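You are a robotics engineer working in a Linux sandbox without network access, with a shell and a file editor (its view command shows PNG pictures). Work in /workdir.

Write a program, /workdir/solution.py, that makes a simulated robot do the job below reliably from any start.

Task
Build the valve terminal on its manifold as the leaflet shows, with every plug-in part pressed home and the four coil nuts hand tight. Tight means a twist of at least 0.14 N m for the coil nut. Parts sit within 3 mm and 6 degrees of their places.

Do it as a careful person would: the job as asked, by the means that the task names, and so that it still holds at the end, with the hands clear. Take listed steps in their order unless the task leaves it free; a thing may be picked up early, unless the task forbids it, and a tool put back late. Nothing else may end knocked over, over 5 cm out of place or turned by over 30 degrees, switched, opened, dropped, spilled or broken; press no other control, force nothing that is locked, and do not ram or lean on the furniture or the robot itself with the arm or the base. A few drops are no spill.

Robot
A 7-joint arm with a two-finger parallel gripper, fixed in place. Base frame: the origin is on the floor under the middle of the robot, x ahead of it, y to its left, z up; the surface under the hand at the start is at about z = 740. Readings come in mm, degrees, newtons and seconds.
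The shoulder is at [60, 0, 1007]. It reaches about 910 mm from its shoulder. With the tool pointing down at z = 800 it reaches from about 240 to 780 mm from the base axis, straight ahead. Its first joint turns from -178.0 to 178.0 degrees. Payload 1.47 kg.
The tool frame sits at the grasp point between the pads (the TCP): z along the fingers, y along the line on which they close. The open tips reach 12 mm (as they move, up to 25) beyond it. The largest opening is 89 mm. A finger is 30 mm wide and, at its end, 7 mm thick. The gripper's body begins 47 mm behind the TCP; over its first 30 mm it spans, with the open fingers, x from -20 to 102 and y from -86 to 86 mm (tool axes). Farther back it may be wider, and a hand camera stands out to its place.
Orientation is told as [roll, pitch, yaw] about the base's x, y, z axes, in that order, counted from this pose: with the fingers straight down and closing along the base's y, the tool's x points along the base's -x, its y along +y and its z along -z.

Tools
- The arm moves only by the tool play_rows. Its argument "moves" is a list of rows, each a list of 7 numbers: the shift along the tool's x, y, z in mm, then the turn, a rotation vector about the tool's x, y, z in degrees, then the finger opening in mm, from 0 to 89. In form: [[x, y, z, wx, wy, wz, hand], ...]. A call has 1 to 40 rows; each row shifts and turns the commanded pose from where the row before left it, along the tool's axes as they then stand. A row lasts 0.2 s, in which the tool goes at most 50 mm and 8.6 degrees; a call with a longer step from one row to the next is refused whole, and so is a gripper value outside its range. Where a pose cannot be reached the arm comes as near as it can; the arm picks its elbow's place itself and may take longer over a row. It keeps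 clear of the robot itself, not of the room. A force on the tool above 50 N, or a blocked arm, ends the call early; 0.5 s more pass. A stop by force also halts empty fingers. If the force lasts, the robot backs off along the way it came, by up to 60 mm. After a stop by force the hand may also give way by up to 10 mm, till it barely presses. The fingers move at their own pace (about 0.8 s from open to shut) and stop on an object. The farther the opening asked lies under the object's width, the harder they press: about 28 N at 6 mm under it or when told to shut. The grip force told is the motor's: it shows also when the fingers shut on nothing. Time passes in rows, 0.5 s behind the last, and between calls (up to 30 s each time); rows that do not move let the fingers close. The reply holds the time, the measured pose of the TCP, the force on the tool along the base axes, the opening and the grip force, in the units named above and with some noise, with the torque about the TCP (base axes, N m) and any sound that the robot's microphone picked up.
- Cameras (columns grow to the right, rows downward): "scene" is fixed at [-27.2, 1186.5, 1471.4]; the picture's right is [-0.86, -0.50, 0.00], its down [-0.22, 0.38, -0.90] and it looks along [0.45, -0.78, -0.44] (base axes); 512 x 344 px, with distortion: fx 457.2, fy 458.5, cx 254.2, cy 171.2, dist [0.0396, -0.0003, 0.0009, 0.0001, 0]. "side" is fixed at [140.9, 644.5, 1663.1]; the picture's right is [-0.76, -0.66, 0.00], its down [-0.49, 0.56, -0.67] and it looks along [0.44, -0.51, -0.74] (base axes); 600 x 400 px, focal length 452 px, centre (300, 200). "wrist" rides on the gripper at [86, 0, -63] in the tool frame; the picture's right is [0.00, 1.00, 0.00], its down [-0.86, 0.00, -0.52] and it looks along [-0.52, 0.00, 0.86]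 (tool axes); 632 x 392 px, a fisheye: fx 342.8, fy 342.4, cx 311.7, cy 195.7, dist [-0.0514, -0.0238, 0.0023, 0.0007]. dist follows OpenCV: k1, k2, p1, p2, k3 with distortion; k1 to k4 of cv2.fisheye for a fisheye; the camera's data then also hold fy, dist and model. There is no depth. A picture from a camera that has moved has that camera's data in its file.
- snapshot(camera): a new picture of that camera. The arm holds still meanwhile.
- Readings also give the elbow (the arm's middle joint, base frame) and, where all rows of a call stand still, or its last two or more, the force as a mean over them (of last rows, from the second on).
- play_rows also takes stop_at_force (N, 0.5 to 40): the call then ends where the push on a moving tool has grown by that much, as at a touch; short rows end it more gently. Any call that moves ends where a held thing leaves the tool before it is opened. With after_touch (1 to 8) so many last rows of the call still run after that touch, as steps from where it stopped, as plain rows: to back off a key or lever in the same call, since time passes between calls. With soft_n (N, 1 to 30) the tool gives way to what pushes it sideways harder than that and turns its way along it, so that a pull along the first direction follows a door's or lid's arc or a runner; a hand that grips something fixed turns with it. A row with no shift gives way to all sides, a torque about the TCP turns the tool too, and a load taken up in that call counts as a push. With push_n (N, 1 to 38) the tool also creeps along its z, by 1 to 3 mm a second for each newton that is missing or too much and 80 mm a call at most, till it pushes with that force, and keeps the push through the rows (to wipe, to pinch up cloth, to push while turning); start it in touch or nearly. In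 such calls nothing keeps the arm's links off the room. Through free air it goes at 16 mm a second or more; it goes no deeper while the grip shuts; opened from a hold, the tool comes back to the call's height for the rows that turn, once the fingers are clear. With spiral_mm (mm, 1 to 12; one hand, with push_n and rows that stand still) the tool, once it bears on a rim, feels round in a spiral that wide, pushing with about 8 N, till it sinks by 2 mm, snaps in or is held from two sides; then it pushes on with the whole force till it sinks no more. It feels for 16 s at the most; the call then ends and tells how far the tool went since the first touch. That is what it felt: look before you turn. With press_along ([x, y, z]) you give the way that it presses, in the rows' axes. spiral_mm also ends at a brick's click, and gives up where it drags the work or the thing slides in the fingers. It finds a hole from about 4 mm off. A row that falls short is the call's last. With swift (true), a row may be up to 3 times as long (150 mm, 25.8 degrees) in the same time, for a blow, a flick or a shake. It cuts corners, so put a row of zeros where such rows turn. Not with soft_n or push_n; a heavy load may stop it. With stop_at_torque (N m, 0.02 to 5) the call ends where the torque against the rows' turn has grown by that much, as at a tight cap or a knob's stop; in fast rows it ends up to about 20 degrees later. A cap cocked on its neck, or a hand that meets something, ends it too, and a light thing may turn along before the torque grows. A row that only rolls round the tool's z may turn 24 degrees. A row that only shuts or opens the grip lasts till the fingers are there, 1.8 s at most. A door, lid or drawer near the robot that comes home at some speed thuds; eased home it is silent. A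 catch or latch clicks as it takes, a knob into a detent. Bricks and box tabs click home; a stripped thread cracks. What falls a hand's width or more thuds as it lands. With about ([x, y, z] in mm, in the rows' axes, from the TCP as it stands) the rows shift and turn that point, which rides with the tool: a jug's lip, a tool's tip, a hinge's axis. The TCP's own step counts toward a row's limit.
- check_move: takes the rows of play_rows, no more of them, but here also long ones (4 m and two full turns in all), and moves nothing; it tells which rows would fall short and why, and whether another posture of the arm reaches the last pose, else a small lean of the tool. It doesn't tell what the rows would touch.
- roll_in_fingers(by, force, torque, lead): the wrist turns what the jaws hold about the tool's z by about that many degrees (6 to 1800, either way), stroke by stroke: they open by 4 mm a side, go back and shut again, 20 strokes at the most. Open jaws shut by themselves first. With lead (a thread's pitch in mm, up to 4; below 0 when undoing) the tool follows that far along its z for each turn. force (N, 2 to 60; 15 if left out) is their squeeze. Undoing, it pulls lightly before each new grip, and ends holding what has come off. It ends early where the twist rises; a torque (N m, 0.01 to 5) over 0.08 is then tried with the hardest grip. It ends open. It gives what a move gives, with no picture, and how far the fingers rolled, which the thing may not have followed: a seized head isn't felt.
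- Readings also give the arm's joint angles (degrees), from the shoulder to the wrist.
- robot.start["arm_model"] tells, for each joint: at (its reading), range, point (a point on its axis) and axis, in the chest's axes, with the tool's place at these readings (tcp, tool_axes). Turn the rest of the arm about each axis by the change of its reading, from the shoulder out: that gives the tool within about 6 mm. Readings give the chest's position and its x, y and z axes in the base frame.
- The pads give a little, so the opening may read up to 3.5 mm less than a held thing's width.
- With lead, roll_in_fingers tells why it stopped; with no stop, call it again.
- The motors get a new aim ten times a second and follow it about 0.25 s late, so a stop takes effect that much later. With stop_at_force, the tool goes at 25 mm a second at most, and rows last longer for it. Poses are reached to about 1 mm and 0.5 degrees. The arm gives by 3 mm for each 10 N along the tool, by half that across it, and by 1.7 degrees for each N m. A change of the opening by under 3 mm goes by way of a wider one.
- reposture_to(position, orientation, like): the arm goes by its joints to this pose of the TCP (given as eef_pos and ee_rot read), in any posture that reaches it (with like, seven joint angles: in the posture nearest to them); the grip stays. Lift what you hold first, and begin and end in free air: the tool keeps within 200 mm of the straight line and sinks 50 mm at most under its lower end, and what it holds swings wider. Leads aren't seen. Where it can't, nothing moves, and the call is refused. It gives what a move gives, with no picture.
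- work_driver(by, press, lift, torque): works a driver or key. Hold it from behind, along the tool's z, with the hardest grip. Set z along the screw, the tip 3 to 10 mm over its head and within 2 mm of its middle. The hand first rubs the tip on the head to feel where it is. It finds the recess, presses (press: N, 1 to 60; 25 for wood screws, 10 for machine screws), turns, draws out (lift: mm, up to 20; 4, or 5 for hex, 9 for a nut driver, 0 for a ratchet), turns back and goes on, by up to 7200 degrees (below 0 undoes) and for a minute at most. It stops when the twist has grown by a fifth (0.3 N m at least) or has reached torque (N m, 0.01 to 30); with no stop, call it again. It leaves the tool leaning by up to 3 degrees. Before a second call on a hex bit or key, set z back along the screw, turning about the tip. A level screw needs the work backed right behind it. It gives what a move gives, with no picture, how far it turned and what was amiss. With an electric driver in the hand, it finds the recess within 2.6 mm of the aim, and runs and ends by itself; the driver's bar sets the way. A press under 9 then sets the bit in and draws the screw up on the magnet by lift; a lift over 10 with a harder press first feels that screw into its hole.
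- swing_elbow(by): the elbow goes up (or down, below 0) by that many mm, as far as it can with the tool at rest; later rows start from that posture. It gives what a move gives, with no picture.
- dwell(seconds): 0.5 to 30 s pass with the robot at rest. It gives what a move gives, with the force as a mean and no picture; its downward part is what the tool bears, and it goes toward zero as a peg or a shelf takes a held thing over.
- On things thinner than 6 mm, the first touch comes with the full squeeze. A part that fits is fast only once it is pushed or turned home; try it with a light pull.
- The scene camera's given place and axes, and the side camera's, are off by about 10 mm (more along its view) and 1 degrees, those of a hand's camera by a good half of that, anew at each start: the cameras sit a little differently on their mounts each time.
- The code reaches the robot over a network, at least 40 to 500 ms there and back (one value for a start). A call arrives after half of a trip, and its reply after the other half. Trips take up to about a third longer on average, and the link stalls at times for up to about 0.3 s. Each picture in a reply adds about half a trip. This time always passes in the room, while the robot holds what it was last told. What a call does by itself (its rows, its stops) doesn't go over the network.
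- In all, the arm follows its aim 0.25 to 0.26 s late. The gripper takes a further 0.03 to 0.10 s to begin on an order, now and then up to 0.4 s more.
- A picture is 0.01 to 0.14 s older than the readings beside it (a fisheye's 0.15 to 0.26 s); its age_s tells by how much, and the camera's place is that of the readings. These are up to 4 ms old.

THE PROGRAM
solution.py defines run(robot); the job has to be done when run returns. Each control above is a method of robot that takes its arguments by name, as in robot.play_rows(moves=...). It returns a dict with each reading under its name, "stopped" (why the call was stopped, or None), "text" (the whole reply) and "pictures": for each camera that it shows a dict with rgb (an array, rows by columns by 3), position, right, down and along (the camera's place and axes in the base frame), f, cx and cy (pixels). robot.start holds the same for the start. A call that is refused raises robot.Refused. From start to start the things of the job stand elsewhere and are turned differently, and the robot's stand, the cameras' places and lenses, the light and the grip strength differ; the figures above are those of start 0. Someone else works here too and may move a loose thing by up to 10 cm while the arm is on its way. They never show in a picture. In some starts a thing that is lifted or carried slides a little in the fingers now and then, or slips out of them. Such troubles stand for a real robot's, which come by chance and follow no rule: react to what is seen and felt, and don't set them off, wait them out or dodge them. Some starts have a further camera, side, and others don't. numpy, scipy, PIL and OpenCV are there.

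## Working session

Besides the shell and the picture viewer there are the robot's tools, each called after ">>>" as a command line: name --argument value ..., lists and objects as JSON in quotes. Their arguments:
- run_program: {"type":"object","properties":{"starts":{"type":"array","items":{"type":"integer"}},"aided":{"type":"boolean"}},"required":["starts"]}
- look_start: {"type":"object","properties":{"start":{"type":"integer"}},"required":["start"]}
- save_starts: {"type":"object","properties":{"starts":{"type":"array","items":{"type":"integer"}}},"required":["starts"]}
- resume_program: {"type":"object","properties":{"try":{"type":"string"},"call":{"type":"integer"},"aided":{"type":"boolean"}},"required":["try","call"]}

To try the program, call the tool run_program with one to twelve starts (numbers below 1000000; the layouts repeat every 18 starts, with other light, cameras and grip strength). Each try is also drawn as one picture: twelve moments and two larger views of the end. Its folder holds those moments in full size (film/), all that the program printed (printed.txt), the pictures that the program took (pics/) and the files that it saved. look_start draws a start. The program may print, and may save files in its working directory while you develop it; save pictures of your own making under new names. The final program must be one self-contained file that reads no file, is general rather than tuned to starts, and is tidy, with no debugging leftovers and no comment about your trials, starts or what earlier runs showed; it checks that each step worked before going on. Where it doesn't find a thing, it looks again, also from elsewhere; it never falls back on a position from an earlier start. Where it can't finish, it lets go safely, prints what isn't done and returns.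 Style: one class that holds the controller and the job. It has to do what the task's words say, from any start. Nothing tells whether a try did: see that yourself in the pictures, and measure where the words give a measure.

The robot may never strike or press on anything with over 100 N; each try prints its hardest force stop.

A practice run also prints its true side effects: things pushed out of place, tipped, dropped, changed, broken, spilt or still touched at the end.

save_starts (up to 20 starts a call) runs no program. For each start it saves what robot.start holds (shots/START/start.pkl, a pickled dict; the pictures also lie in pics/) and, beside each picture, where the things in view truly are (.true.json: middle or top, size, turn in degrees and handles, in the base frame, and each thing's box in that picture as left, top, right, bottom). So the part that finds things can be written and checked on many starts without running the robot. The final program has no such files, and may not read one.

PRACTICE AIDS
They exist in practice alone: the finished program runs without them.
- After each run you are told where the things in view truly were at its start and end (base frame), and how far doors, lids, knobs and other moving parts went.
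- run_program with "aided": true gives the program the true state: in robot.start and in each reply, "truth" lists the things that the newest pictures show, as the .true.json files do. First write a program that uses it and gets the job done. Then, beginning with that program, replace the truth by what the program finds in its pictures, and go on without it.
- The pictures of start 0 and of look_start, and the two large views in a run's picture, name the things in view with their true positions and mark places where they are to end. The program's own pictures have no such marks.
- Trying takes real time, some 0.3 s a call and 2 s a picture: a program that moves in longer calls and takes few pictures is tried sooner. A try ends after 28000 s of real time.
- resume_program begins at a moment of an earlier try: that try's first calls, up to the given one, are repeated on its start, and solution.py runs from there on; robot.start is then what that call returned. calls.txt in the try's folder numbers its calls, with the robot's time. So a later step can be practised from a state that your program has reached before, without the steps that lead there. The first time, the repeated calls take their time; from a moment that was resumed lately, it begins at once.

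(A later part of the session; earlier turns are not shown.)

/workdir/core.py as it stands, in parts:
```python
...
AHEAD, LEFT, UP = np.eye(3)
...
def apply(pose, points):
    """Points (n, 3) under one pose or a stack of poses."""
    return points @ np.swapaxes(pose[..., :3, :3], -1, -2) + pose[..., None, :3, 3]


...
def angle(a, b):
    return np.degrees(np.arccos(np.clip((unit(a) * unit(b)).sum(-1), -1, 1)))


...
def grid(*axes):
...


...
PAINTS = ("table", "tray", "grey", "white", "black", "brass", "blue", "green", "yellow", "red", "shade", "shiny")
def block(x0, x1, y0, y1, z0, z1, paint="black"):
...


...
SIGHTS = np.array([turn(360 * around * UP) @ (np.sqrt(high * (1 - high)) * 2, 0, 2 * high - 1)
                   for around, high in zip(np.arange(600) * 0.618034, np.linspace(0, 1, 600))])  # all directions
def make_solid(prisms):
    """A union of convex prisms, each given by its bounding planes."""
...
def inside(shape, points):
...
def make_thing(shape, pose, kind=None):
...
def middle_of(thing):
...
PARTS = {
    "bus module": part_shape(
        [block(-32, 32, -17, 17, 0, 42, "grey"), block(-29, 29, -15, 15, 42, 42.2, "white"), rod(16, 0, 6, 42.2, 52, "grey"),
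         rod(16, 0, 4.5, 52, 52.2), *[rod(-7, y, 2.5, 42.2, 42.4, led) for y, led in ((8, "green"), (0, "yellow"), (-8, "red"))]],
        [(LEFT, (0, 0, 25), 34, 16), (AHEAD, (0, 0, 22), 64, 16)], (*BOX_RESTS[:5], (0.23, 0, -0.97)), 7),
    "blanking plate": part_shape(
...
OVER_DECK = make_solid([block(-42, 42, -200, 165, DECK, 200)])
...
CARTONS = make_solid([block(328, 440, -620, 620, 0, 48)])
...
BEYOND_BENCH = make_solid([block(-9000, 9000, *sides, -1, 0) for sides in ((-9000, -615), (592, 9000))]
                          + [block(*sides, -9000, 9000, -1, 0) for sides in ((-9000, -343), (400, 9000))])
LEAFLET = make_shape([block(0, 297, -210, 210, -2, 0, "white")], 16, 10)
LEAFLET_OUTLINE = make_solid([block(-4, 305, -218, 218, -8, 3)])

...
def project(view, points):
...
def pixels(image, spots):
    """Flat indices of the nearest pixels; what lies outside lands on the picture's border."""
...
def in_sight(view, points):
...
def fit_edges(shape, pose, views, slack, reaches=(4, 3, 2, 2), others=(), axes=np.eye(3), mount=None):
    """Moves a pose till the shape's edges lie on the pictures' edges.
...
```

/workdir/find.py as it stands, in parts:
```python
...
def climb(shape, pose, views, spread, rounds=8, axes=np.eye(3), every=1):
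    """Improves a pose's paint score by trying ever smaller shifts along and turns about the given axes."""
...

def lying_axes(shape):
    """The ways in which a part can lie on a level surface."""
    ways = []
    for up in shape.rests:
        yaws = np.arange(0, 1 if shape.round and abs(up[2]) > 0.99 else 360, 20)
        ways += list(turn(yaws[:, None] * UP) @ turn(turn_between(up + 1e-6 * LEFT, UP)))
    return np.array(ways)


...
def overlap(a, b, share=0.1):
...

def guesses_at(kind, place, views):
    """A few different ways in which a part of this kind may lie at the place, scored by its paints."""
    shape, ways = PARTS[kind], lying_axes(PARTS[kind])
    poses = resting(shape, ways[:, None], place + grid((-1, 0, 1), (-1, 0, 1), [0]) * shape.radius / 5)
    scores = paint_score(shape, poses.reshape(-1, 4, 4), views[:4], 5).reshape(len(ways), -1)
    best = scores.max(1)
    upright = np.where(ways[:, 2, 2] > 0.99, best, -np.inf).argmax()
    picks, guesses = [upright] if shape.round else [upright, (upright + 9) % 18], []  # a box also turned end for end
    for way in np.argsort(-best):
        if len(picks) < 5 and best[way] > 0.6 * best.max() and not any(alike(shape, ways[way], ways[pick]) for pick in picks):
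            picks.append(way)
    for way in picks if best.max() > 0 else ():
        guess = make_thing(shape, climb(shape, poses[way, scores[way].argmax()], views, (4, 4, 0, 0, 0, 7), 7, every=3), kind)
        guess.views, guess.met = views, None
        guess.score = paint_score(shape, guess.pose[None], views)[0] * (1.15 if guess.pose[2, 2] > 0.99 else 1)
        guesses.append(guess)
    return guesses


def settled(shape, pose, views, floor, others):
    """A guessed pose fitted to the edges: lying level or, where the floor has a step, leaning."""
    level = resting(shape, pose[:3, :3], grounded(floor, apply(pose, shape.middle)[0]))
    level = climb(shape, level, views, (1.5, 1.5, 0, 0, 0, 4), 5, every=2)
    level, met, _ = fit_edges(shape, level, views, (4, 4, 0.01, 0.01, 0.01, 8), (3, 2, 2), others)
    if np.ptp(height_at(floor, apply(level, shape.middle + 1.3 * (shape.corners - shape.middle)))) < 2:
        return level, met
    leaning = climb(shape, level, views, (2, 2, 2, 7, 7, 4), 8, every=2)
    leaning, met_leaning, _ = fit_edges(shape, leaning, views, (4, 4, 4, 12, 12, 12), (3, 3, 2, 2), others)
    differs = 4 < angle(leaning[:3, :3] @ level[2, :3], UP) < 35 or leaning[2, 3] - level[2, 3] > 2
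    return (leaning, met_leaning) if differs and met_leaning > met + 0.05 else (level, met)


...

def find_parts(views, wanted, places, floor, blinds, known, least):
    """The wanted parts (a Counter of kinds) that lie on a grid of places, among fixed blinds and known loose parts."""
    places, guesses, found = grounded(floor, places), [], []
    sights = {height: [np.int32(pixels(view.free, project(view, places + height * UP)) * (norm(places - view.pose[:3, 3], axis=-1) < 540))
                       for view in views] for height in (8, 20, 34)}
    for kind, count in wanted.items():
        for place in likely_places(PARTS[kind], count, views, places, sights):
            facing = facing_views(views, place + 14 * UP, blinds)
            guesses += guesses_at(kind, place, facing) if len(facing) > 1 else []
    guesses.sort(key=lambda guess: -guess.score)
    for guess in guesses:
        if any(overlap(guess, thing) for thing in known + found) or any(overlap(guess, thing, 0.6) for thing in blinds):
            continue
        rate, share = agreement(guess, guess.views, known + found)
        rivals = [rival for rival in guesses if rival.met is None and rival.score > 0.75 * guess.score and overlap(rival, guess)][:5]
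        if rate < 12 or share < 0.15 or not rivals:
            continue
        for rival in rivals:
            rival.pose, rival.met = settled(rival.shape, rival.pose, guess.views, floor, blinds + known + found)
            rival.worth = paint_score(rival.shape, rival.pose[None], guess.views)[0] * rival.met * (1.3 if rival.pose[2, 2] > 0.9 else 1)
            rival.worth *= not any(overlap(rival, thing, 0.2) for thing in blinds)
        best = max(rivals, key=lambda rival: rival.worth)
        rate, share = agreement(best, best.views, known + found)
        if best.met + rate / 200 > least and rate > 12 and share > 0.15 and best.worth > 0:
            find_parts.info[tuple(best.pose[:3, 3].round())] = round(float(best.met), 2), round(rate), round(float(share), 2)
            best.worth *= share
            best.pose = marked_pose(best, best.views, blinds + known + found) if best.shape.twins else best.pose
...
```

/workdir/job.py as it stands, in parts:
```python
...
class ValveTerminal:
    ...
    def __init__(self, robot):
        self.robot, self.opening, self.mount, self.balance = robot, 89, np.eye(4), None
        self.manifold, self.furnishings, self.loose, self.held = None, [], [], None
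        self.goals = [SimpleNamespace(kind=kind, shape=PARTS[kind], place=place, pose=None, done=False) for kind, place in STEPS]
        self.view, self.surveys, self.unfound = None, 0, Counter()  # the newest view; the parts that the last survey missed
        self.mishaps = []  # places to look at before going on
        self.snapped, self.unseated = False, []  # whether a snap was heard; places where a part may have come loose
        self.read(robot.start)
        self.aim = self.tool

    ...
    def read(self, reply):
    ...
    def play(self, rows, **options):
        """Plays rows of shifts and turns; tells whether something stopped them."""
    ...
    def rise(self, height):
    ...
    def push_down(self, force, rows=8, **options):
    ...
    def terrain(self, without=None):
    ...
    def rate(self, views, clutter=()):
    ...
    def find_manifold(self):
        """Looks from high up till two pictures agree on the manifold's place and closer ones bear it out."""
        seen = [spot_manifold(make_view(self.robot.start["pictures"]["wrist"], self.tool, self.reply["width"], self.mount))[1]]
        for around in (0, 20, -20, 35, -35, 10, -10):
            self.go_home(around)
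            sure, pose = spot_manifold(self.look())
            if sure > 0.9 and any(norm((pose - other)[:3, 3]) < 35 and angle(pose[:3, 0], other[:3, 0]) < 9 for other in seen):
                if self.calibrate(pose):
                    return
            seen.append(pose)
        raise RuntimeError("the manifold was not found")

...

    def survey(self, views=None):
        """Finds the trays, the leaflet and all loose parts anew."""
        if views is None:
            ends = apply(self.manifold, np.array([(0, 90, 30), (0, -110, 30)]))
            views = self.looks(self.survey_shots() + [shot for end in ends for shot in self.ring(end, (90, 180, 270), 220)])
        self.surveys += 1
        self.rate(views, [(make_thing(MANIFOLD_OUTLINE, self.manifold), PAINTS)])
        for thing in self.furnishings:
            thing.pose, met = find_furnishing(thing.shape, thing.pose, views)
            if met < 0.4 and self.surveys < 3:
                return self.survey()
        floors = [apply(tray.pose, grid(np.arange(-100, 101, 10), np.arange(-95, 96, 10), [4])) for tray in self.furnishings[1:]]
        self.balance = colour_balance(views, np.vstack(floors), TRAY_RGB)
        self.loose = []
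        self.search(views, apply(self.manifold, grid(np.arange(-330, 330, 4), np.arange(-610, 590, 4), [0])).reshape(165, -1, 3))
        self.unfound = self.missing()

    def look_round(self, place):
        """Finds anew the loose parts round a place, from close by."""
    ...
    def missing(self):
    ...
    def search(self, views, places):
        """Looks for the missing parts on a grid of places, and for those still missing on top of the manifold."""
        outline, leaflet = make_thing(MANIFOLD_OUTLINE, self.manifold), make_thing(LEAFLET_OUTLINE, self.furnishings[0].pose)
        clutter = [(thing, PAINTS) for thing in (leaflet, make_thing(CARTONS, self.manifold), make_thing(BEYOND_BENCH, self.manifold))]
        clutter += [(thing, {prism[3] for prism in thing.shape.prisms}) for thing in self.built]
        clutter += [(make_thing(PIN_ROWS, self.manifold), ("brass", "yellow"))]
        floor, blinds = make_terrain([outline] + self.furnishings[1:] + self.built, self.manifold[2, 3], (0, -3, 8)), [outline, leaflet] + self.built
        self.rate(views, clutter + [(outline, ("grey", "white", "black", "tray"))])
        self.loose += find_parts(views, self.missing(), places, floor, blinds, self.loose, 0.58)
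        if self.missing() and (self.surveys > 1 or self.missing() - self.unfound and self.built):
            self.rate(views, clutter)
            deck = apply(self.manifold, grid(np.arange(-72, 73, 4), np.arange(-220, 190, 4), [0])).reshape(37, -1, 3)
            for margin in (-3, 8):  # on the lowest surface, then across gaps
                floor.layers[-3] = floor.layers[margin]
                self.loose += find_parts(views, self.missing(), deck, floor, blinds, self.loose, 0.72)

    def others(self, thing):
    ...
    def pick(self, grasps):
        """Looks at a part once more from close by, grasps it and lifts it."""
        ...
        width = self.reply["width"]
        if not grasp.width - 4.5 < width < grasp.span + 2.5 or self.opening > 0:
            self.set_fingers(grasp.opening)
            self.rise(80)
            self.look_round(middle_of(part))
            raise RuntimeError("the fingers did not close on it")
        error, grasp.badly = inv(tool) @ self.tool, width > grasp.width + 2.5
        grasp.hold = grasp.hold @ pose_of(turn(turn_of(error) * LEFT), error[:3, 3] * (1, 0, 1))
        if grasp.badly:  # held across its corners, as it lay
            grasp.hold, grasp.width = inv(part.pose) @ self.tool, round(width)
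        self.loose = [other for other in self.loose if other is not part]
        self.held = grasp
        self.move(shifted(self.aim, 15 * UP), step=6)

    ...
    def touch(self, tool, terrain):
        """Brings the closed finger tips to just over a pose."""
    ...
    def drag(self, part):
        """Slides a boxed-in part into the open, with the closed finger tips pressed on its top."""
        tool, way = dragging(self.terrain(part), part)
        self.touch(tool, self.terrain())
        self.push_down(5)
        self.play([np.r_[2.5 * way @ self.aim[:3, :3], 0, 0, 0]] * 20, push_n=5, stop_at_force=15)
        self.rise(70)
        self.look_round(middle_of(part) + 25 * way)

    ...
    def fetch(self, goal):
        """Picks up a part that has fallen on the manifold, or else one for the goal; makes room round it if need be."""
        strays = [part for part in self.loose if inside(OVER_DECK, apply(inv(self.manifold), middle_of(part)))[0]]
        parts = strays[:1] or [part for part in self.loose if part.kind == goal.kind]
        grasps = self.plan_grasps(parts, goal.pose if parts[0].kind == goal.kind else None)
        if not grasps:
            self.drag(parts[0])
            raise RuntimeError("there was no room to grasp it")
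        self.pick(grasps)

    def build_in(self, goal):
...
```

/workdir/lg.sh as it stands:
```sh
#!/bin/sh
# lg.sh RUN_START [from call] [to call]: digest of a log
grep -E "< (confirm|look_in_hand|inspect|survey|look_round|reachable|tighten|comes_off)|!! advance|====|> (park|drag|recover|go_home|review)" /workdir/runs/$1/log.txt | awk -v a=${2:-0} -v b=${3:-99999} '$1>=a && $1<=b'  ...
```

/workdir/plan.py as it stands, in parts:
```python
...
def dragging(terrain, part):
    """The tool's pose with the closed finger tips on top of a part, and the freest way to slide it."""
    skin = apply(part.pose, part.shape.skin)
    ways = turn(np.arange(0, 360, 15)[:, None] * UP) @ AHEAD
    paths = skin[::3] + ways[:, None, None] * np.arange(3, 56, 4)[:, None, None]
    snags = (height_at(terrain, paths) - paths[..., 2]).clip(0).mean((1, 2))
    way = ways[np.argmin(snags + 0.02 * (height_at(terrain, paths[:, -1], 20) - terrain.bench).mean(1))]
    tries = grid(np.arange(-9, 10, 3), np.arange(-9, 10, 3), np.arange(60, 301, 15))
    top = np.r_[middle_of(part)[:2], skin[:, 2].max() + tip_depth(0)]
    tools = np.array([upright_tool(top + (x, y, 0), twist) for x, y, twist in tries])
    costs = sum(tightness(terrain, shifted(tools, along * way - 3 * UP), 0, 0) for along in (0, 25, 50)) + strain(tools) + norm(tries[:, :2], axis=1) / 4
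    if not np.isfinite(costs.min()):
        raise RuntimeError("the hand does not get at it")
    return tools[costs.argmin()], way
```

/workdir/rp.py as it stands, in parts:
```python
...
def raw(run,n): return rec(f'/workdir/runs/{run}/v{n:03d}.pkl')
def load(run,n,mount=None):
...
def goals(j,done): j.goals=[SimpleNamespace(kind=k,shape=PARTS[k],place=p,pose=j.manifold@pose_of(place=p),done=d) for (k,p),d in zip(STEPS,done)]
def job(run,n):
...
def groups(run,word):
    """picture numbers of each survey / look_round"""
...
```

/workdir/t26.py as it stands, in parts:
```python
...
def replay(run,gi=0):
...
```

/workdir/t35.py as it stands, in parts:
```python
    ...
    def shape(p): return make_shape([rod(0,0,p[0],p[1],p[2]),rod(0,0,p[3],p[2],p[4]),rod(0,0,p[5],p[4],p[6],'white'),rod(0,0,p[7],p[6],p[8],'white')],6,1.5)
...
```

View /workdir/v/m.png

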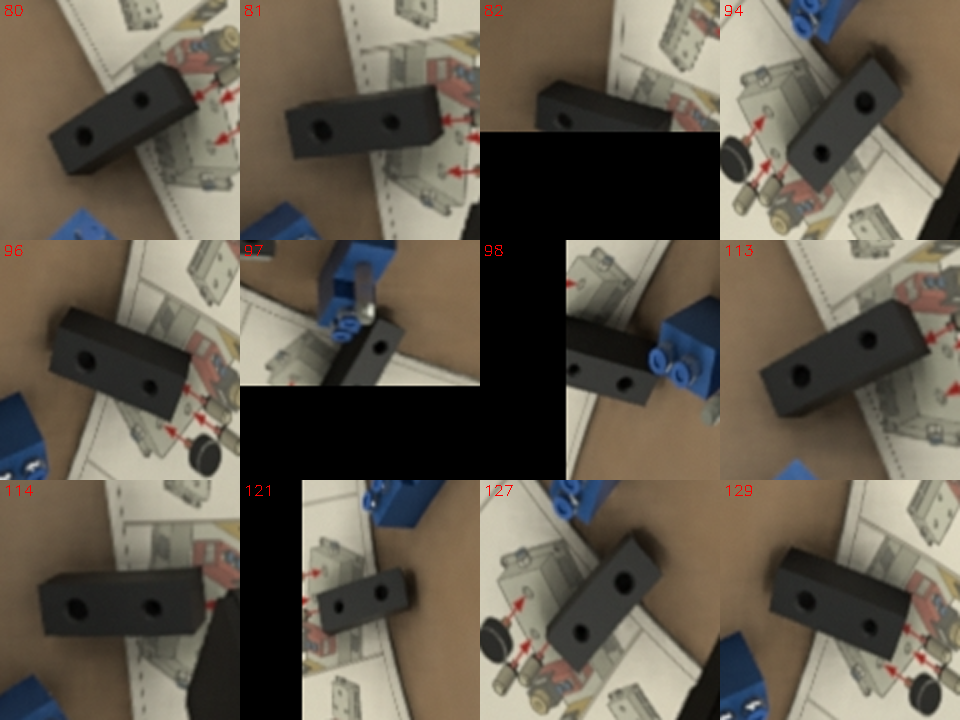

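```bash
cd /workdir && ./lg.sh 019_start1001 | grep -n -i -E "silencer|survey|round" | cut -c1-220 | head -20; grep -c . runs/019_start1001/log.txt; ls runs/019_start1001/v*.pkl | tail -2; ./lg.sh 017_start29 | grep -E "reachable_grasp silencer"; for r in runs/01[5-9]_start*; do ./lg.sh ${r#runs/} | grep -E "reachable_grasp silencer \[ ?-4" | sed "s|^|$r |" | cut -c1-170; done
```

```text
2: 75 88 < survey 17 missing {} silencer [291. 186. 8.] ERR [156.9 332.7 -15.6] yaw 0.0 tilt 90/0
39: 240 341 < look_round 11 missing {} silencer [291. 186. 8.] ERR [156.9 332.7 -15.6] yaw 0.0 tilt 90/0
89: 677 1135 > fetch silencer ========
90: 678 1135 < reachable_grasp silencer [ 134. -147. 24.] cost 0.2 lean 0 tilt 0 twist 91 w 16/34 hold [ 0. 0. 45.]
94: 700 1168 > fetch silencer ========
97: 700 1168 > fetch silencer ========
100: 700 1168 > fetch silencer ========
103: 700 1168 > fetch silencer ========
106: 700 1168 > fetch silencer ========
109: 700 1168 > fetch silencer ========
112: 700 1168 > fetch silencer ========
115: 700 1168 > fetch silencer ========
118: 700 1168 > fetch silencer ========
121: 700 1168 > fetch silencer ========
124: 700 1168 > fetch silencer ========
127: 700 1168 > fetch silencer ========
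130: 700 1168 > fetch silencer ========
133: 700 1168 > fetch silencer ========
136: 700 1168 > fetch silencer ========
139: 700 1168 > fetch silencer ========
1229
runs/019_start1001/v076.pkl
runs/019_start1001/v077.pkl
 661 1269 < reachable_grasp silencer [ 134. -147. 24.] cost 0.2 lean 0 tilt 0 twist 32 w 16/34 hold [ 0. 0. 45.]
 685 1316 < reachable_grasp silencer [ -46. -134. 30.] cost 0.6 lean 0 tilt 0 twist 52 w 16/34 hold [ 0. 0. 57.]
runs/016_start11  717 1344 < reachable_grasp silencer [ -46. -134. 30.] cost 0.6 lean 0 tilt 0 twist 71 w 16/34 hold [ 0. 0. 57.]
runs/017_start29  685 1316 < reachable_grasp silencer [ -46. -134. 30.] cost 0.6 lean 0 tilt 0 twist 52 w 16/34 hold [ 0. 0. 57.]
```

```bash
cd /workdir && cat od.py; cat t26.py; cat t15.py; cat > t44.py <<'EOF'
from rp import *
run='019_start1001'
j=job(run,30); print('leaflet', (inv(j.manifold)@j.furnishings[0].pose)[:3,3])
ns=[n for n in range(1,40) if 'calibrate' in raw(run,n)['where']]; print(ns)
V=[load(run,n,j.mount) for n in ns]
crops=[]
for P in (apply(j.manifold,np.array([291,186,8.]))[0],apply(j.manifold,np.array([-46,-134,30.]))[0]):
  cs=[]
  for v in sorted(V,key=lambda v:norm(v.pose[:3,3]-P)):
    if in_sight(v,P[None])[0]:
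        u=project(v,P[None])[0].astype(int); im=cv2.copyMakeBorder(v.rgb,60,60,60,60,cv2.BORDER_CONSTANT)
        c=cv2.resize(im[u[1]:u[1]+120,u[0]:u[0]+120],None,fx=2,fy=2,interpolation=cv2.INTER_CUBIC); cv2.putText(c,str(v.n),(3,15),0,.5,(255,0,0)); cv2.circle(c,(120,120),3,(255,0,255)); cs.append(c)
  crops+=cs[:4]+[cs[0]*0]*(4-len(cs[:4]))
cv2.imwrite('v/m.png',np.vstack([np.hstack(crops[i:i+4]) for i in range(0,len(crops),4)])[...,::-1])
j.loose=[]; j.surveys=0; j.unfound=Counter(); goals(j,[False]*17)
j.survey(V)
for p in j.loose:
    if p.kind=='silencer': print(apply(inv(j.manifold),middle_of(p)))
for k,x in find_parts.info.items(): print(apply(inv(j.manifold),np.array(k))[0].round(),x,end='; ')
EOF
OMP_NUM_THREADS=1 python3 t44.py
```

```text
"""offline data helpers"""
import pickle,glob,time,os
exec(''.join(open('/workdir/'+f+'.py').read() for f in ('core','find','plan')))
from mont import mont
np.set_printoptions(suppress=True,precision=2,linewidth=220)
def rec(f): return pickle.load(open(f,'rb'))
def toolpose(o): return pose_of(Rotation.from_euler('xyz',o['ee_rot'],degrees=True).as_matrix()@DOWN,o['eef_pos'])
def offs(fs): return np.median([np.array(r['pic']['position'])-(toolpose(r['o'])@CAMERA)[:3,3] for r in map(rec,fs)],0)
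def ld(f,mount):
    r=rec(f); v=make_view(r['pic'],toolpose(r['o']),r['o']['width'],mount); v.truth=r['snap'].get('truth'); v.name=f; return v
SURV=['s%d%d'%(a,b) for a in(0,1) for b in range(7)]; CAL=['c%d'%k for k in range(6)]
def layout(i,names=SURV):
    man,mount=pickle.load(open('cal2.pkl','rb'))[i]
    return man,[ld(f'data/{i}/{n}.pkl',mount) for n in names]
def truthlist(tr):
    out=[];k=0
    for t in tr:
        n={'solenoid coil':'coil','coil nut':'nut'}.get(t['name'],t['name'])
        if n=='air valve': n=('blue','green','yellow','red')[k%4]+' valve'; k+=1
        if n not in PARTS: continue
        s=PARTS[n]; R=turn((t['yaw']+90)*UP); c=np.array(t['centre'],float)
        out.append(SimpleNamespace(kind=n,shape=s,pose=pose_of(R,np.r_[(c-R@s.middle)[:2],t['foot_top_z'][0]]),tilt=t['tilt'],centre=c,yaw=t['yaw']+90))
    return out
def fulltruth(vs): return truthlist(max((v.truth for v in vs),key=len))
def overlay(v,things,sc=1,im=None,col=(0,0,255)):
    im=cv2.resize(v.rgb[...,::-1],None,fx=sc,fy=sc,interpolation=cv2.INTER_CUBIC) if im is None else im
    for t in things:
        at,_=visible_edges(t.shape,t.pose,v,())
        for q in project(v,at): cv2.circle(im,tuple(((q+.5)*sc).astype(int).tolist()),1 if sc>1 else 0,col,-1)
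    return im
def crop(v,t,size=200,margin=1.4):
    c=apply(t.pose,t.shape.middle)[0]; px=t.shape.radius*margin*343/norm(c-v.pose[:3,3]); sc=size/2/px; q=project(v,c)
    M=np.array([[sc,0,size/2-sc*q[0]],[0,sc,size/2-sc*q[1]]]); im=cv2.warpAffine(v.rgb[...,::-1],M,(size,size),flags=cv2.INTER_CUBIC)
    at,_=visible_edges(t.shape,t.pose,v,())
    for u in project(v,at): cv2.circle(im,tuple((M@[*u,1]).round().astype(int).tolist()),0,(0,0,255) if 'red' not in getattr(t,'kind','') else (0,255,255),-1)
    return im
"""replay first surveys of the runs: python3 t26.py run..."""
from rp import *
import sys
m0=od.marked_pose; M=[]
def mp(p,*a):
    r=m0(p,*a); s=mp.scores if hasattr(mp,'scores') else m0.scores; M.append(f'{p.kind[0]}{s[0]-s[1:].max():.0f}'); return r
od.marked_pose=mp
def replay(run,gi=0):
    if gi==0:
        n=1
        while raw(run,n)['where'][1]=='find_manifold': n+=1
        j=job(run,n); j.surveys=0; vs=[load(run,k,j.mount) for k in range(1,n)]
    else:
        g=groups(run,'survey')[gi-1]; j=job(run,g[0]); vs=[load(run,n) for n in g]
    return j,vs
if __name__=='__main__':
  for run in sys.argv[1:]:
    j,vs=replay(run); M.clear(); j.survey(vs); tr=fulltruth(vs)
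    bad=[(p.kind,middle_of(p).round(),round(angle(p.pose[:3,2],UP))) for p in j.loose if p.kind!='gauge' and not any(norm(t.centre-middle_of(p))<4 and abs(t.tilt-angle(p.pose[:3,2],UP))<15 and t.shape.radius==p.shape.radius for t in tr)]
    print(run,dict(j.missing()),bad,' '.join(M))
"""first survey on all recorded data: python3 t15.py 0|1"""
from t28 import *
for k,(name,j,vs) in enumerate(sets()):
    if k%2!=int(sys.argv[1]): continue
    t0=time.time(); M.clear(); j.survey(vs); msg=''
    for u in fulltruth(vs):
        cs=[t for t in j.loose if t.shape.radius==u.shape.radius and norm(middle_of(t)-u.centre)<10]
        if not cs: msg+=f' MISS {u.kind}'; continue
        t=cs[0]; dy=0 if t.shape.round else (np.degrees(np.arctan2(t.pose[1,0],t.pose[0,0]))-u.yaw+180)%360-180; tilt=angle(t.pose[:3,2],UP)
        if norm(middle_of(t)-u.centre)>2 or abs(dy)>3 or abs(tilt-u.tilt)>4: msg+=f' {u.kind}{(middle_of(t)-u.centre).round()} y{dy:.0f} t{tilt:.0f}/{u.tilt}'
    print(name,len(j.loose),round(time.time()-t0),msg,min(int(m[1:]) for m in M),flush=True)
leaflet [192.9  -18.24   5.36]
[]Traceback (most recent call last):
  File "/workdir/t44.py", line 13, in <module>
    crops+=cs[:4]+[cs[0]*0]*(4-len(cs[:4]))
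                   ~~^^^
IndexError: list index out of range
```

View /workdir/v/m.png

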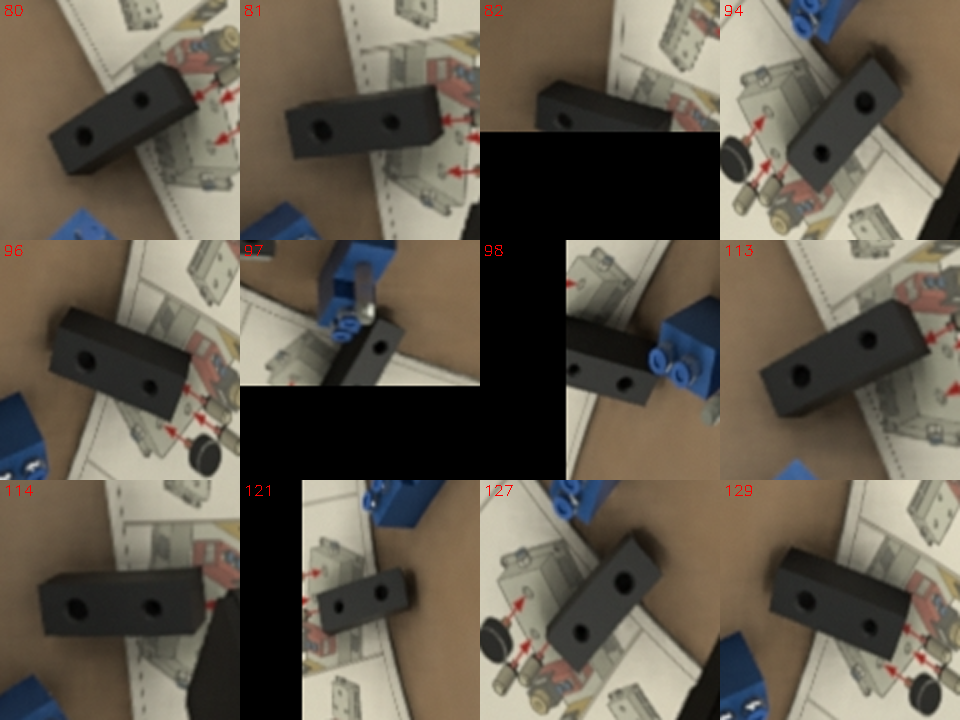

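```bash
cd /workdir && cat t28.py; sed -i "s/if 'calibrate' in raw/if 'find_manifold' in raw/; s/^V=\[load(run,n,j.mount) for n in ns\]/V=[load(run,n,j.mount) for n in ns[1:]]/" t44.py; OMP_NUM_THREADS=1 python3 t44.py
```

```text
from t26 import *
def sets():
    for i in range(18):
        man,vs=layout(i,CAL+SURV); gain=colour_balance(vs[:6],apply(man,grid(np.r_[-200:-80:8, 70:190:8], np.arange(-190, 190, 8), [0])),BENCH_RGB); old=pickle.load(open('fix.pkl','rb'))[i][1]
        j=ValveTerminal.__new__(ValveTerminal); j.manifold,j.balance,j.loose,j.surveys,j.unfound=man,gain,[],0,Counter(); goals(j,[False]*17); j.furnishings=[T(s,p) for (s,_),p in zip(FURNISHINGS,old)]
        yield str(i),j,vs
    for r in (0,1,2,3,5,9,12,17):
        j,vs=replay(f'015_start{r}'); yield f'r{r}',j,vs
def hue(vs,pts,gain):
    px=np.vstack([v.rgb.reshape(-1,3)[pixels(v.free,project(v,pts[in_sight(v,pts)&(norm(pts-v.pose[:3,3],axis=1)<450)]))] for v in vs])
    return colour_features(px*gain)
if __name__=='__main__':
  for name,j,vs in sets():
    pts=np.vstack([apply(t.pose,grid(np.arange(-100,101,10),np.arange(-95,96,10),[4])) for t in j.furnishings[1:]])
    f=hue(vs,pts,j.balance); tr=np.median(f,0); s=[]
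    for t in fulltruth(vs):
        if t.kind=='silencer' and t.tilt<5: s.append(np.median(hue(vs,t.centre+grid((-2,2),(-2,2),(4,10,16)),j.balance),0))
    print(name,'tray',tr,'sil',*[x for x in s],'diff',*[np.round((x-tr)[1:]*1000) for x in s])
leaflet [192.9  -18.24   5.36]
[1, 2, 3, 4, 5, 6, 7, 8, 9, 10, 11, 12, 13, 14, 15, 16, 17, 18, 19, 20, 21, 22, 23, 24, 25]
[[ 134.16 -146.6    24.16]]
[[ -45.98 -134.01   30.16]]
[-155.  290.   -0.] (0.76, 44, 0.9); [ -7. 355.   4.] (0.85, 48, 0.86); [ 76. 384.   3.] (0.79, 45, 0.9); [191. 302.  -0.] (0.93, 49, 0.97); [-160.  199.   -0.] (0.85, 43, 0.86); [-26. 236.   4.] (0.83, 34, 0.83); [ 229. -312.    1.] (0.86, 45, 1.0); [-161. -486.    1.] (0.86, 48, 1.0); [-160. -291.    1.] (0.86, 46, 1.0); [   2. -436.    5.] (0.86, 43, 1.0); [ -23. -218.   24.] (0.74, 44, 0.99); [151. -31.   1.] (0.93, 51, 1.0); [-105. -509.    1.] (0.9, 48, 1.0); [ 99. -32.   1.] (0.94, 49, 0.97); [ 134. -147.   -0.] (0.68, 42, 0.9); [-101. -191.    1.] (0.87, 42, 0.91); [ -46. -134.    6.] (0.73, 34, 0.31); 
```

View /workdir/v/m.png

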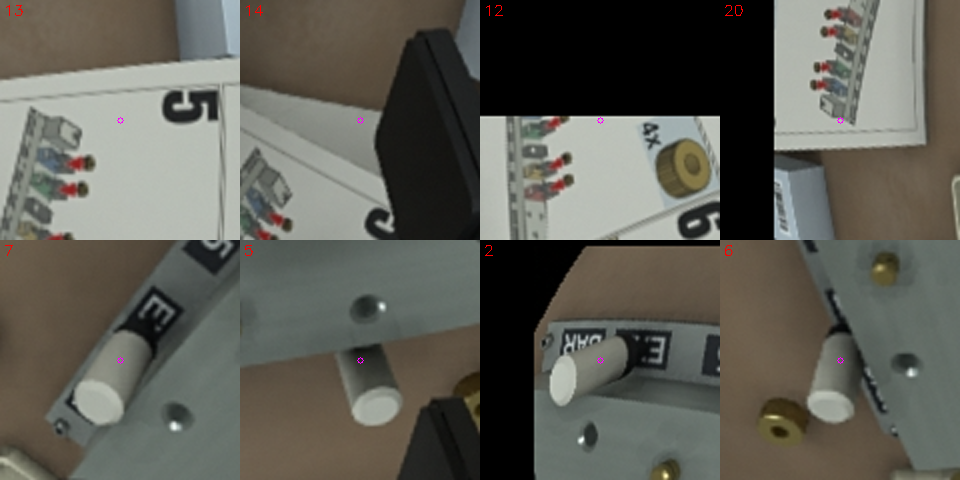

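```bash
cd /workdir && for f in core find plan job; do cp $f.py ${f}_v5.py; done && python3 - <<'EOF'
def sub(f,*pairs):
    s=open(f).read()
    for a,b in pairs:
        assert s.count(a)==1,(f,a,s.count(a)); s=s.replace(a,b)
    open(f,'w').write(s)
sub('core.py',("LEAFLET_OUTLINE = make_solid([block(-4, 305, -218, 218, -8, 3)])","LEAFLET_OUTLINE = make_solid([block(-4, 305, -218, 218, -8, 3), block(0, 100, -214, 214, -140, -8)])  # with its stand"))
sub('find.py',
('''def lying_axes(shape):
    """The ways in which a part can lie on a level surface."""
    ways = []
    for up in shape.rests:
''','''def lying_axes(shape, propped=False):
    """The ways in which a part can lie on a level surface or, if propped, at any angle."""
    ways = []
    for up in np.r_[shape.rests, SIGHTS[5::10]] if propped else shape.rests:
'''),
('def guesses_at(kind, place, views):','def guesses_at(kind, place, views, propped):'),
('shape, ways = PARTS[kind], lying_axes(PARTS[kind])\n','shape, ways, spread = PARTS[kind], lying_axes(PARTS[kind], propped), (4, 4, 4, 9, 9, 9) if propped else (4, 4, 0, 0, 0, 7)\n'),
('views, (4, 4, 0, 0, 0, 7), 7, every=3), kind)','views, spread, 7, every=3), kind)'),
('''def settled(shape, pose, views, floor, others):
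''','''def leaning_fit(shape, pose, views, others):
    """A guessed pose fitted to the edges at any tilt and height, and the share of them met."""
    pose = climb(shape, pose, views, (2, 2, 2, 7, 7, 4), 8, every=2)
    return fit_edges(shape, pose, views, (4, 4, 4, 12, 12, 12), (3, 3, 2, 2), others)[:2]


def settled(shape, pose, views, others, floor):
'''),
('''    leaning = climb(shape, level, views, (2, 2, 2, 7, 7, 4), 8, every=2)
    leaning, met_leaning, _ = fit_edges(shape, leaning, views, (4, 4, 4, 12, 12, 12), (3, 3, 2, 2), others)
''','''    leaning, met_leaning = leaning_fit(shape, level, views, others)
'''),
('def find_parts(views, wanted, places, floor, blinds, known, least):','def find_parts(views, wanted, places, floor, blinds, known, least, propped=False):'),
('''    sights = {height: [np.int32(pixels(view.free, project(view, places + height * UP)) * (norm(places - view.pose[:3, 3], axis=-1) < 540))
                       for view in views] for height in (8, 20, 34)}
''','''    bare = ~np.any([inside(thing.shape, apply(inv(thing.pose), places + 12 * UP)) for thing in blinds[:2]], 0)
    sights = {height: [np.int32(pixels(view.free, project(view, places + height * UP)) * bare * (norm(places - view.pose[:3, 3], axis=-1) < 540))
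                       for view in views] for height in (8, 20, 34)}
    fit = leaning_fit if propped else functools.partial(settled, floor=floor)
'''),
('guesses_at(kind, place, facing) if','guesses_at(kind, place, facing, propped) if'),
('settled(rival.shape, rival.pose, guess.views, floor, blinds + known + found)','fit(rival.shape, rival.pose, guess.views, blinds + known + found)'),
)
sub('job.py',
('''        """Looks for the missing parts on a grid of places, and for those still missing on top of the manifold."""
''','''        """Looks for the missing parts on a grid of places; for those still missing, also on the manifold and propped at any angle."""
'''),
('''        clutter = [(thing, PAINTS) for thing in (leaflet, make_thing(CARTONS, self.manifold), make_thing(BEYOND_BENCH, self.manifold))]
''','''        clutter = [(make_thing(shape, self.manifold), PAINTS) for shape in (CARTONS, BEYOND_BENCH)]
'''),
('''        self.rate(views, clutter + [(outline, ("grey", "white", "black", "tray"))])
''','''        manifold_paints = outline, ("grey", "white", "black", "tray")
        self.rate(views, clutter + [(leaflet, PAINTS), manifold_paints])
'''),
('''            self.rate(views, clutter)
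            deck =''','''            self.rate(views, clutter + [(leaflet, PAINTS)])
            deck ='''),
('''                floor.layers[-3] = floor.layers[margin]
                self.loose += find_parts(views, self.missing(), deck, floor, blinds, self.loose, 0.72)
''','''                level = SimpleNamespace(layers={0: floor.layers[0], -3: floor.layers[margin]}, bench=floor.bench)
                self.loose += find_parts(views, self.missing(), deck, level, blinds, self.loose, 0.72)
            self.rate(views, clutter + [(leaflet, ("white",)), manifold_paints])
            self.loose += find_parts(views, self.missing(), places, floor, blinds, self.loose, 0.75, propped=True)
'''))
EOF
cat > t45.py <<'EOF'
from rp import *
run='019_start1012'
for word,gi in (('look_round',0),('survey',0),('survey',1),('survey',2)):
    g=groups(run,word)[gi]; j=job(run,g[0]); V=[load(run,n) for n in g]; t0=time.time(); find_parts.info.clear(); j.surveys=max(j.surveys,1)
    if word=='survey': j.survey(V)
    else: j.search(V,raw(run,g[0])['told'][:3,3]*0+np.mean([v.tool[:3,3] if hasattr(v,'tool') else v.pose[:3,3] for v in V],0)*(1,1,0)+grid(np.arange(-140, 141, 4), np.arange(-140, 141, 4), [0]).reshape(71, -1, 3))
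    print(word,gi,round(time.time()-t0),dict(j.missing()),[(middle_of(p),round(angle(p.pose[:3,2],UP)),p.pose[:3,0],find_parts.info.get(tuple(p.pose[:3,3].round())),list(find_parts.info.values())[-1]) for p in j.loose if p.kind=='blanking plate'])
EOF
OMP_NUM_THREADS=1 python3 t45.py
```

```text
look_round 0 5 {} [(array([ 733.26, -162.36,  768.84]), 136, array([0.72, 0.04, 0.69]), (0.92, 50, 0.94), (0.92, 50, 0.94))]
survey 0 30 {} [(array([ 733.45, -162.24,  768.6 ]), 136, array([-0.72, -0.03, -0.69]), (0.9, 50, 0.88), (0.9, 50, 0.88))]
survey 1 29 {} [(array([ 733.69, -162.12,  768.37]), 137, array([0.73, 0.03, 0.69]), (0.92, 49, 0.9), (0.92, 49, 0.9))]
survey 2 26 {} [(array([ 733.58, -162.13,  768.6 ]), 136, array([0.72, 0.03, 0.69]), (0.92, 49, 0.89), (0.92, 49, 0.89))]
```

```bash
cd /workdir && cat > t46.py <<'EOF'
from t26 import *
for run in sys.argv[1:]:
    j,vs=replay(run); j.survey(vs); n0=len(j.loose); miss=dict(j.missing())
    j.goals+=[SimpleNamespace(kind=k,done=False) for k in PARTS]; j.surveys=2; find_parts.info.clear(); t0=time.time()
    fp=od.find_parts; out=[]
    def spy(*a,**k):
        a=list(a); least=a[6]; a[6]=min(least,0.6); r=fp(*a,**k); ks=np.array(list(fp.info.keys())).reshape(-1,3); keep=[]
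        for p in r:
            m,rate,share=list(fp.info.values())[norm(ks-p.pose[:3,3],axis=1).argmin()]
            out.append(f"{'P' if k else 'D' if least>.7 else 'F'} {p.kind} {apply(inv(j.manifold),middle_of(p))[0].round()} {m+rate/200:.2f}/{share}")
        return []
    spy.info=fp.info; od.find_parts=spy
    j.search(vs, apply(j.manifold, grid(np.arange(-330, 330, 4), np.arange(-610, 590, 4), [0])).reshape(165, -1, 3)); od.find_parts=fp
    print(run,n0,miss,round(time.time()-t0),'; '.join(out),flush=True)
EOF
export OMP_NUM_THREADS=1; (python3 t46.py 019_start1000 019_start1001 019_start1002 019_start1003 019_start1004 > a.txt 2>&1 &  python3 t46.py 019_start1005 019_start1011 019_start1012 019_start1013 019_start1014 > b.txt 2>&1; wait); cat a.txt b.txt | cut -c1-600
```

```text
019_start1000 17 {} 89 
019_start1001 17 {} 83 
019_start1002 17 {} 94 
019_start1003 17 {} 96 
019_start1004 17 {} 89 
019_start1005 17 {} 77 
019_start1011 17 {} 86 
019_start1012 17 {} 86 
019_start1013 17 {} 94 
019_start1014 17 {} 94 
```

```bash
cd /workdir && cat > sub.py <<'EOF'
def sub(f,*pairs):
    s=open(f).read()
    for a,b in pairs:
        assert s.count(a)==1,(f,a,s.count(a)); s=s.replace(a,b)
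    open(f,'w').write(s)
EOF
python3 - <<'EOF'
from sub import sub
sub('job.py',
('''        self.mishaps = []  # places to look at before going on
''','''        self.mishaps, self.tried = [], []  # places to look at before going on; parts that could not be picked up
'''),
('''    def survey(self, views=None):
        """Finds the trays, the leaflet and all loose parts anew."""
''','''    def survey(self, views=None, mistaken=()):
        """Finds the trays, the leaflet and all loose parts anew; what was mistaken for a part is only kept clear of."""
'''),
('''        self.loose = []
        self.search(''','''        self.loose = [make_thing(part.shape, part.pose) for part in mistaken]
        self.search('''),
('''        if grasp.badly:
            self.look_round(spot)
''','''        if grasp.badly or grasp.part.shape.twins:
            self.look_round(spot)
'''),
('''        tool, way = dragging(self.terrain(part), part)
        self.touch(tool, self.terrain())
        self.push_down(5)
        self.play([np.r_[2.5 * way @ self.aim[:3, :3], 0, 0, 0]] * 20, push_n=5, stop_at_force=15)
        self.rise(70)
''','''        cost, tool, way = dragging(self.terrain(part), part)
        if np.isfinite(cost):
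            self.touch(tool, self.terrain())
            self.push_down(5)
            self.play([np.r_[2.5 * way @ self.aim[:3, :3], 0, 0, 0]] * 20, push_n=5, stop_at_force=15)
            self.rise(70)
'''),
('''        strays = [part for part in self.loose if inside(OVER_DECK, apply(inv(self.manifold), middle_of(part)))[0]]
''','''        strays = [part for part in self.loose if part.kind and inside(OVER_DECK, apply(inv(self.manifold), middle_of(part)))[0]]
'''),
('''        if not grasps:
            self.drag(parts[0])
            raise RuntimeError("there was no room to grasp it")
        self.pick(grasps)
''','''        part = grasps[0].part if grasps else parts[0]
        self.tried.append(part)
        if sum(overlap(part, other) for other in self.tried) > 4:
            self.tried = []
            self.survey(mistaken=[part])
        elif grasps:
            self.pick(grasps)
            self.tried = []
        else:
            self.drag(part)
'''))
sub('plan.py',
('''    """The tool's pose with the closed finger tips on top of a part, and the freest way to slide it."""''',
 '''    """The cost of sliding a part, the tool's pose with the closed finger tips on top of it, and the freest way."""'''),
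('''    if not np.isfinite(costs.min()):
        raise RuntimeError("the hand does not get at it")
    return tools[costs.argmin()], way''','''    return costs.min(), tools[costs.argmin()], way'''))
EOF
cat t20.py; sed -n 330,488p core.py
```

```text
# regrasp chains for parts lying in all rests at some places
from od import *
import sys,resource
T=make_thing
exec(open('job.py').read())
man,_=layout(0,[]); gain,fs=pickle.load(open('fix.pkl','rb'))[0]
rng=np.random.default_rng(0)
for k in sys.argv[1:]:
  si=[s[0] for s in STEPS].index(k); sh=PARTS[k]
  for up in sh.rests:
    out=[]
    for trial in range(4):
        j=ValveTerminal.__new__(ValveTerminal); j.manifold=man; j.furnishings=[T(s,p) for (s,_),p in zip(FURNISHINGS,fs)]
        j.built=[T(PARTS[a],man@pose_of(place=p),a) for a,p in STEPS[:si]]
        ax=turn(rng.uniform(0,360)*UP)@turn(turn_between(up+1e-6*LEFT,UP)); pl=apply(man,np.array([(-150,100,0),(50,320,4),(-250,-400,0),(110,0,0)][trial],float))[0]
        j.loose=[T(sh,resting(sh,ax,pl),k)]; goal=man@pose_of(place=STEPS[si][1]); g2=shifted(goal,5*UP) if k=='nut' else goal; msg=''
        for n in range(5):
            gs=j.plan_grasps(j.loose,g2)
            if not gs: msg+=' NONE'; break
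            g=gs[0]; j.loose=[]; ter=j.terrain(); cost=placing(ter,g,g2)[0]
            msg+=f' c{g.cost:.1f}l{angle(g.hold[:3,2],-UP):.0f}t{angle(g.tool[:3,2],-UP):.0f}w{g.width}'
            if np.isfinite(cost): break
            cost,pose=parking(ter,g,open_spots(ter,man,g.tool[:3,3])[0]); j.loose.append(T(sh,pose,k)); msg+=f' P{cost:.1f}/{angle(pose[:3,2],UP):.0f}'
        out.append(msg)
    print(k[:6],up.round(1),' |'.join(out))
print(resource.getrusage(0).ru_maxrss//1024)
    bent = theta * np.polyval(view.lens, theta**2)
    return local[..., :2] * (bent / off_axis)[..., None] * view.focal + view.centre


def slopes(view, points):
    """Pixels moved for each mm along the base axes: (..., 2, 3)."""
    return np.stack([project(view, points + step) - project(view, points - step) for step in np.eye(3) / 2], -1)


def pixels(image, spots):
    """Flat indices of the nearest pixels; what lies outside lands on the picture's border."""
    height, width = image.shape[-2:]
    return (spots[..., 1] + 0.5).clip(0, height - 1).astype(int) * width + (spots[..., 0] + 0.5).clip(0, width - 1).astype(int)


def make_view(picture, tool, opening, mount):
    """A picture taken with the hand at pose `tool`; mount is the camera's true pose in its nominal one."""
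    view = SimpleNamespace(rgb=np.asarray(picture["rgb"], np.uint8), told=tool @ CAMERA,
                           focal=np.array([picture["f"], picture["fy"]]), centre=np.array([picture["cx"], picture["cy"]]),
                           lens=np.r_[picture["dist"][3::-1], 1], tool=tool, opening=opening)
    view.pose = view.told @ mount
    view.free = free_pixels(view)
    return view


def free_pixels(view):
    """The pixels that show the scene rather than the fingers or the lens's rim."""
    height, width = view.rgb.shape[:2]
    free = np.zeros((height, width), np.uint8)
    cv2.circle(free, tuple(view.centre.astype(int).tolist()), 318, 1, -1)
    free[:3] = free[-3:] = free[:, :3] = free[:, -3:] = 0
    for outline, z0, z1, _ in finger_blocks(view.opening):
        (x0, y0), _, (x1, y1), _ = outline
        points = grid(np.linspace(x0 - 1.5, x1 + 1.5, 3), (y0 - 1.5, y1 + 1.5), (z0 - 1.5, z1 + 1.5))
        spots = project(view, apply(view.tool, points))
        cv2.fillConvexPoly(free, cv2.convexHull(spots.round().astype(np.int32)), 0)
    return free.astype(bool)


def in_sight(view, points):
    return view.free.ravel()[pixels(view.free, project(view, points))]


def colour_features(rgb):
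    """Brightness and two hues, all logarithmic."""
    logs = np.log(rgb + np.float32(8))
    return np.stack([logs.mean(-1), logs[..., 0] - logs[..., 1], logs[..., 2] - logs[..., 1]], -1)


# ---------------------------------------------------------------- fitting models to edges


def visible_edges(shape, pose, view, others):
    """Points on the edges that the view shows, in the base frame, and the edges' directions."""
    eye = apply(inv(pose), view.pose[:3, 3])[0]
    at, run, a, b, smooth = np.split(shape.edges, [3, 6, 9, 12], 1)
    sees_a, sees_b = ((eye - at) * a).sum(1) > 0, ((eye - at) * b).sum(1) > 0
    keep = np.where(smooth[:, 0] > 0, sees_a ^ sees_b, sees_a | sees_b) & in_sight(view, apply(pose, at))
    lifted = (at + 0.08 * (a * sees_a[:, None] + b * sees_b[:, None]))[keep]
    keep[keep] = first_hit(shape, lifted, eye - lifted) > 1
    keep[keep] = ~hidden_by(others, apply(pose, at[keep]), view.pose[:3, 3])
    return apply(pose, at[keep]), run[keep] @ pose[:3, :3].T


def nearest_steps(view, spots, across, reach):
    """Offset and strength of the likeliest colour step on a line through each spot."""
    offsets = np.arange(-reach - 1.5, reach + 1.6, 0.5)
    lines = spots[:, None] + offsets[:, None] * across[:, None]
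    profile = sum(cv2.remap(view.rgb, np.float32(lines + side * across[:, None, ::-1] * (1, -1)), None, cv2.INTER_LINEAR).astype(np.float32)
                  for side in (-1, 0, 1))
    profile = np.log(profile / 3 + 25)
    profile = (profile[:, 2:] + profile[:, 1:-1] + profile[:, :-2]) / 3
    step, offsets = norm(profile[:, 2:] - profile[:, :-2], axis=2) / np.sqrt(3), offsets[3:-3]
    before, here, after = step[:, :-2], step[:, 1:-1], step[:, 2:]
    peaks = here * ((here >= before) & (here >= after))
    best = np.arange(len(spots)), np.argmax(np.sqrt(peaks) * np.exp(-0.5 * (offsets / reach) ** 2), 1)
    fine = ((before - after) / np.minimum(before - 2 * here + after, -1e-6))[best].clip(-1, 1)
    return offsets[best[1]] + fine / 4, peaks[best]


def seek_edges(shape, pose, view, steps, axes, others=()):
    """How well the picture's edges support the shape's, for each step away from the pose."""
    at, run = visible_edges(shape, pose, view, others)
    if len(at) < 8:
        return np.zeros(len(steps))
    at, run = at[::len(at) // 160 + 1], run[::len(at) // 160 + 1]
    along = np.einsum("nij,nj->ni", slopes(view, at), run)
    bins = np.round(np.arctan2(along[:, 0], -along[:, 1]) * 8 / np.pi).astype(int) % 8
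    logs = cv2.GaussianBlur(np.log(view.rgb + np.float32(25)), (0, 0), 1.2)
    dx, dy = cv2.Sobel(logs, -1, 1, 0), cv2.Sobel(logs, -1, 0, 1)
    rises = np.array([norm(dx * np.float32(np.cos(a)) + dy * np.float32(np.sin(a)), axis=2) for a in np.arange(8) * np.pi / 8])
    support = (rises - np.roll(rises, 4, 0)).clip(0) * view.free
    blur = 0.5 * view.focal[0] / norm(at.mean(0) - view.pose[:3, 3])
    support = np.array([cv2.GaussianBlur(layer / (layer + 0.3), (0, 0), blur).ravel() for layer in support])
    moves = nudged(shape, pose, steps, axes) @ inv(pose)
    return np.concatenate([support[bins, pixels(view.free, project(view, apply(moves[i:i + 500], at)))].mean(1)
                           for i in range(0, len(steps), 500)])


def fit_edges(shape, pose, views, slack, reaches=(4, 3, 2, 2), others=(), axes=np.eye(3), mount=None):
    """Moves a pose till the shape's edges lie on the pictures' edges.

    slack: how far the shape may shift along and turn about the given axes.  With a mount, the
    camera's mount is fitted as well.  Gives the pose, the share of edges that were met, and the mount.
    """
    stiffness = np.r_[slack, [1e-4] * 6 if mount is None else [15, 15, 15, 2, 2, 2]] ** -2.0
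    total, met = np.zeros(12), 0.0
    for reach in reaches:
        centre, rows = apply(pose, shape.middle)[0], []
        for view in views:
            at, run = visible_edges(shape, pose, view, others)
            if len(at):
                slope = slopes(view, at)
                across = unit(np.einsum("nij,nj->ni", slope, run)[:, ::-1] * (1, -1))
                offset, strength = nearest_steps(view, project(view, at), across, reach)
                pull, eye_axes = np.einsum("ni,nij->nj", across, slope), view.pose[:3, :3]
                rows.append(np.c_[pull @ axes, np.radians(np.cross(at - centre, pull)) @ axes, -pull @ eye_axes,
                                  -np.radians(np.cross(at - view.pose[:3, 3], pull)) @ eye_axes,
                                  offset, ((strength - 0.015) / 0.1).clip(0, 1)])
        if not rows:
            break
        rows, change = np.vstack(rows), np.zeros(12)
        effect, offset, trust = rows[:, :12], rows[:, 12], rows[:, 13]
        for scale in (1, 0.5, 0.3, 0.25, 0.25):
            weighted = effect.T * trust / (1 + ((offset - effect @ change) / (scale * reach)) ** 2)
            change = np.linalg.solve(weighted @ effect + np.diag(stiffness), weighted @ offset - stiffness * total)
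        total += change
        met = np.mean((abs(offset - effect @ change) < 1) & (trust > 0.15))
        pose = nudged(shape, pose, change[:6], axes)
        if mount is not None:
            mount = mount @ pose_of(turn(change[9:]), change[6:9])
            for view in views:
                view.pose = view.told @ mount
    return pose, met, mount


def spot_manifold(view):
    """Rough pose of the manifold and how sure it is, by its grey body, dark labels and brass pins."""
    light, redness, blueness = np.moveaxis(colour_features(view.rgb), -1, 0)
    dark = (cv2.GaussianBlur(light, (0, 0), 8) - light).clip(-0.3, 0.3)
    brassy = cv2.morphologyEx(redness - blueness, cv2.MORPH_TOPHAT, np.ones((15, 15))).clip(0, 0.5)
    x, y = np.meshgrid(np.arange(-70, 60, 2), np.arange(-210, 180, 2), indexing="ij")
    body = (abs(x) < 36) & (y > -196) & (y < 161) | (x < 0) & (x > -62) & (y > -198) & (y < 170)
    labels = sum((abs(x + 46) < 7) & (abs(y - at) < half) for at, half in LABELS)[:16]
    pins = sum(np.exp(-((abs(x) - px) ** 2 + (y - py) ** 2) / 32) for px, py in PINS)
    cues = (redness.clip(-0.05, 0.2), DECK, -1.0 * body), (dark, 6, labels), (brassy, DECK + 4, pins)
    area = grid(np.arange(-250, 250, 2), np.arange(-550, 550, 2), [0]).reshape(250, 550, 3)
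    grain = np.random.default_rng(0).normal(0, 0.01, area.shape[:2])
    best = -1, None
    for yaw in range(-24, 25, 2):
        floor, match = area @ turn(yaw * UP).T + (580, 0, BENCH), 0
        for image, height, template in cues:
            flat = cv2.remap(image, np.float32(project(view, floor + height * UP)), None, cv2.INTER_LINEAR,
                             borderValue=float(np.median(image)))
            match = match + cv2.matchTemplate(np.float32(flat + grain), np.float32(template), cv2.TM_CCOEFF_NORMED)[:251 - len(x)]
        i, j = np.unravel_index(match.argmax(), match.shape)
        if match[i, j] > best[0]:
            best = match[i, j], pose_of(turn(yaw * UP), floor[i + 35, j + 105])
    return best
```

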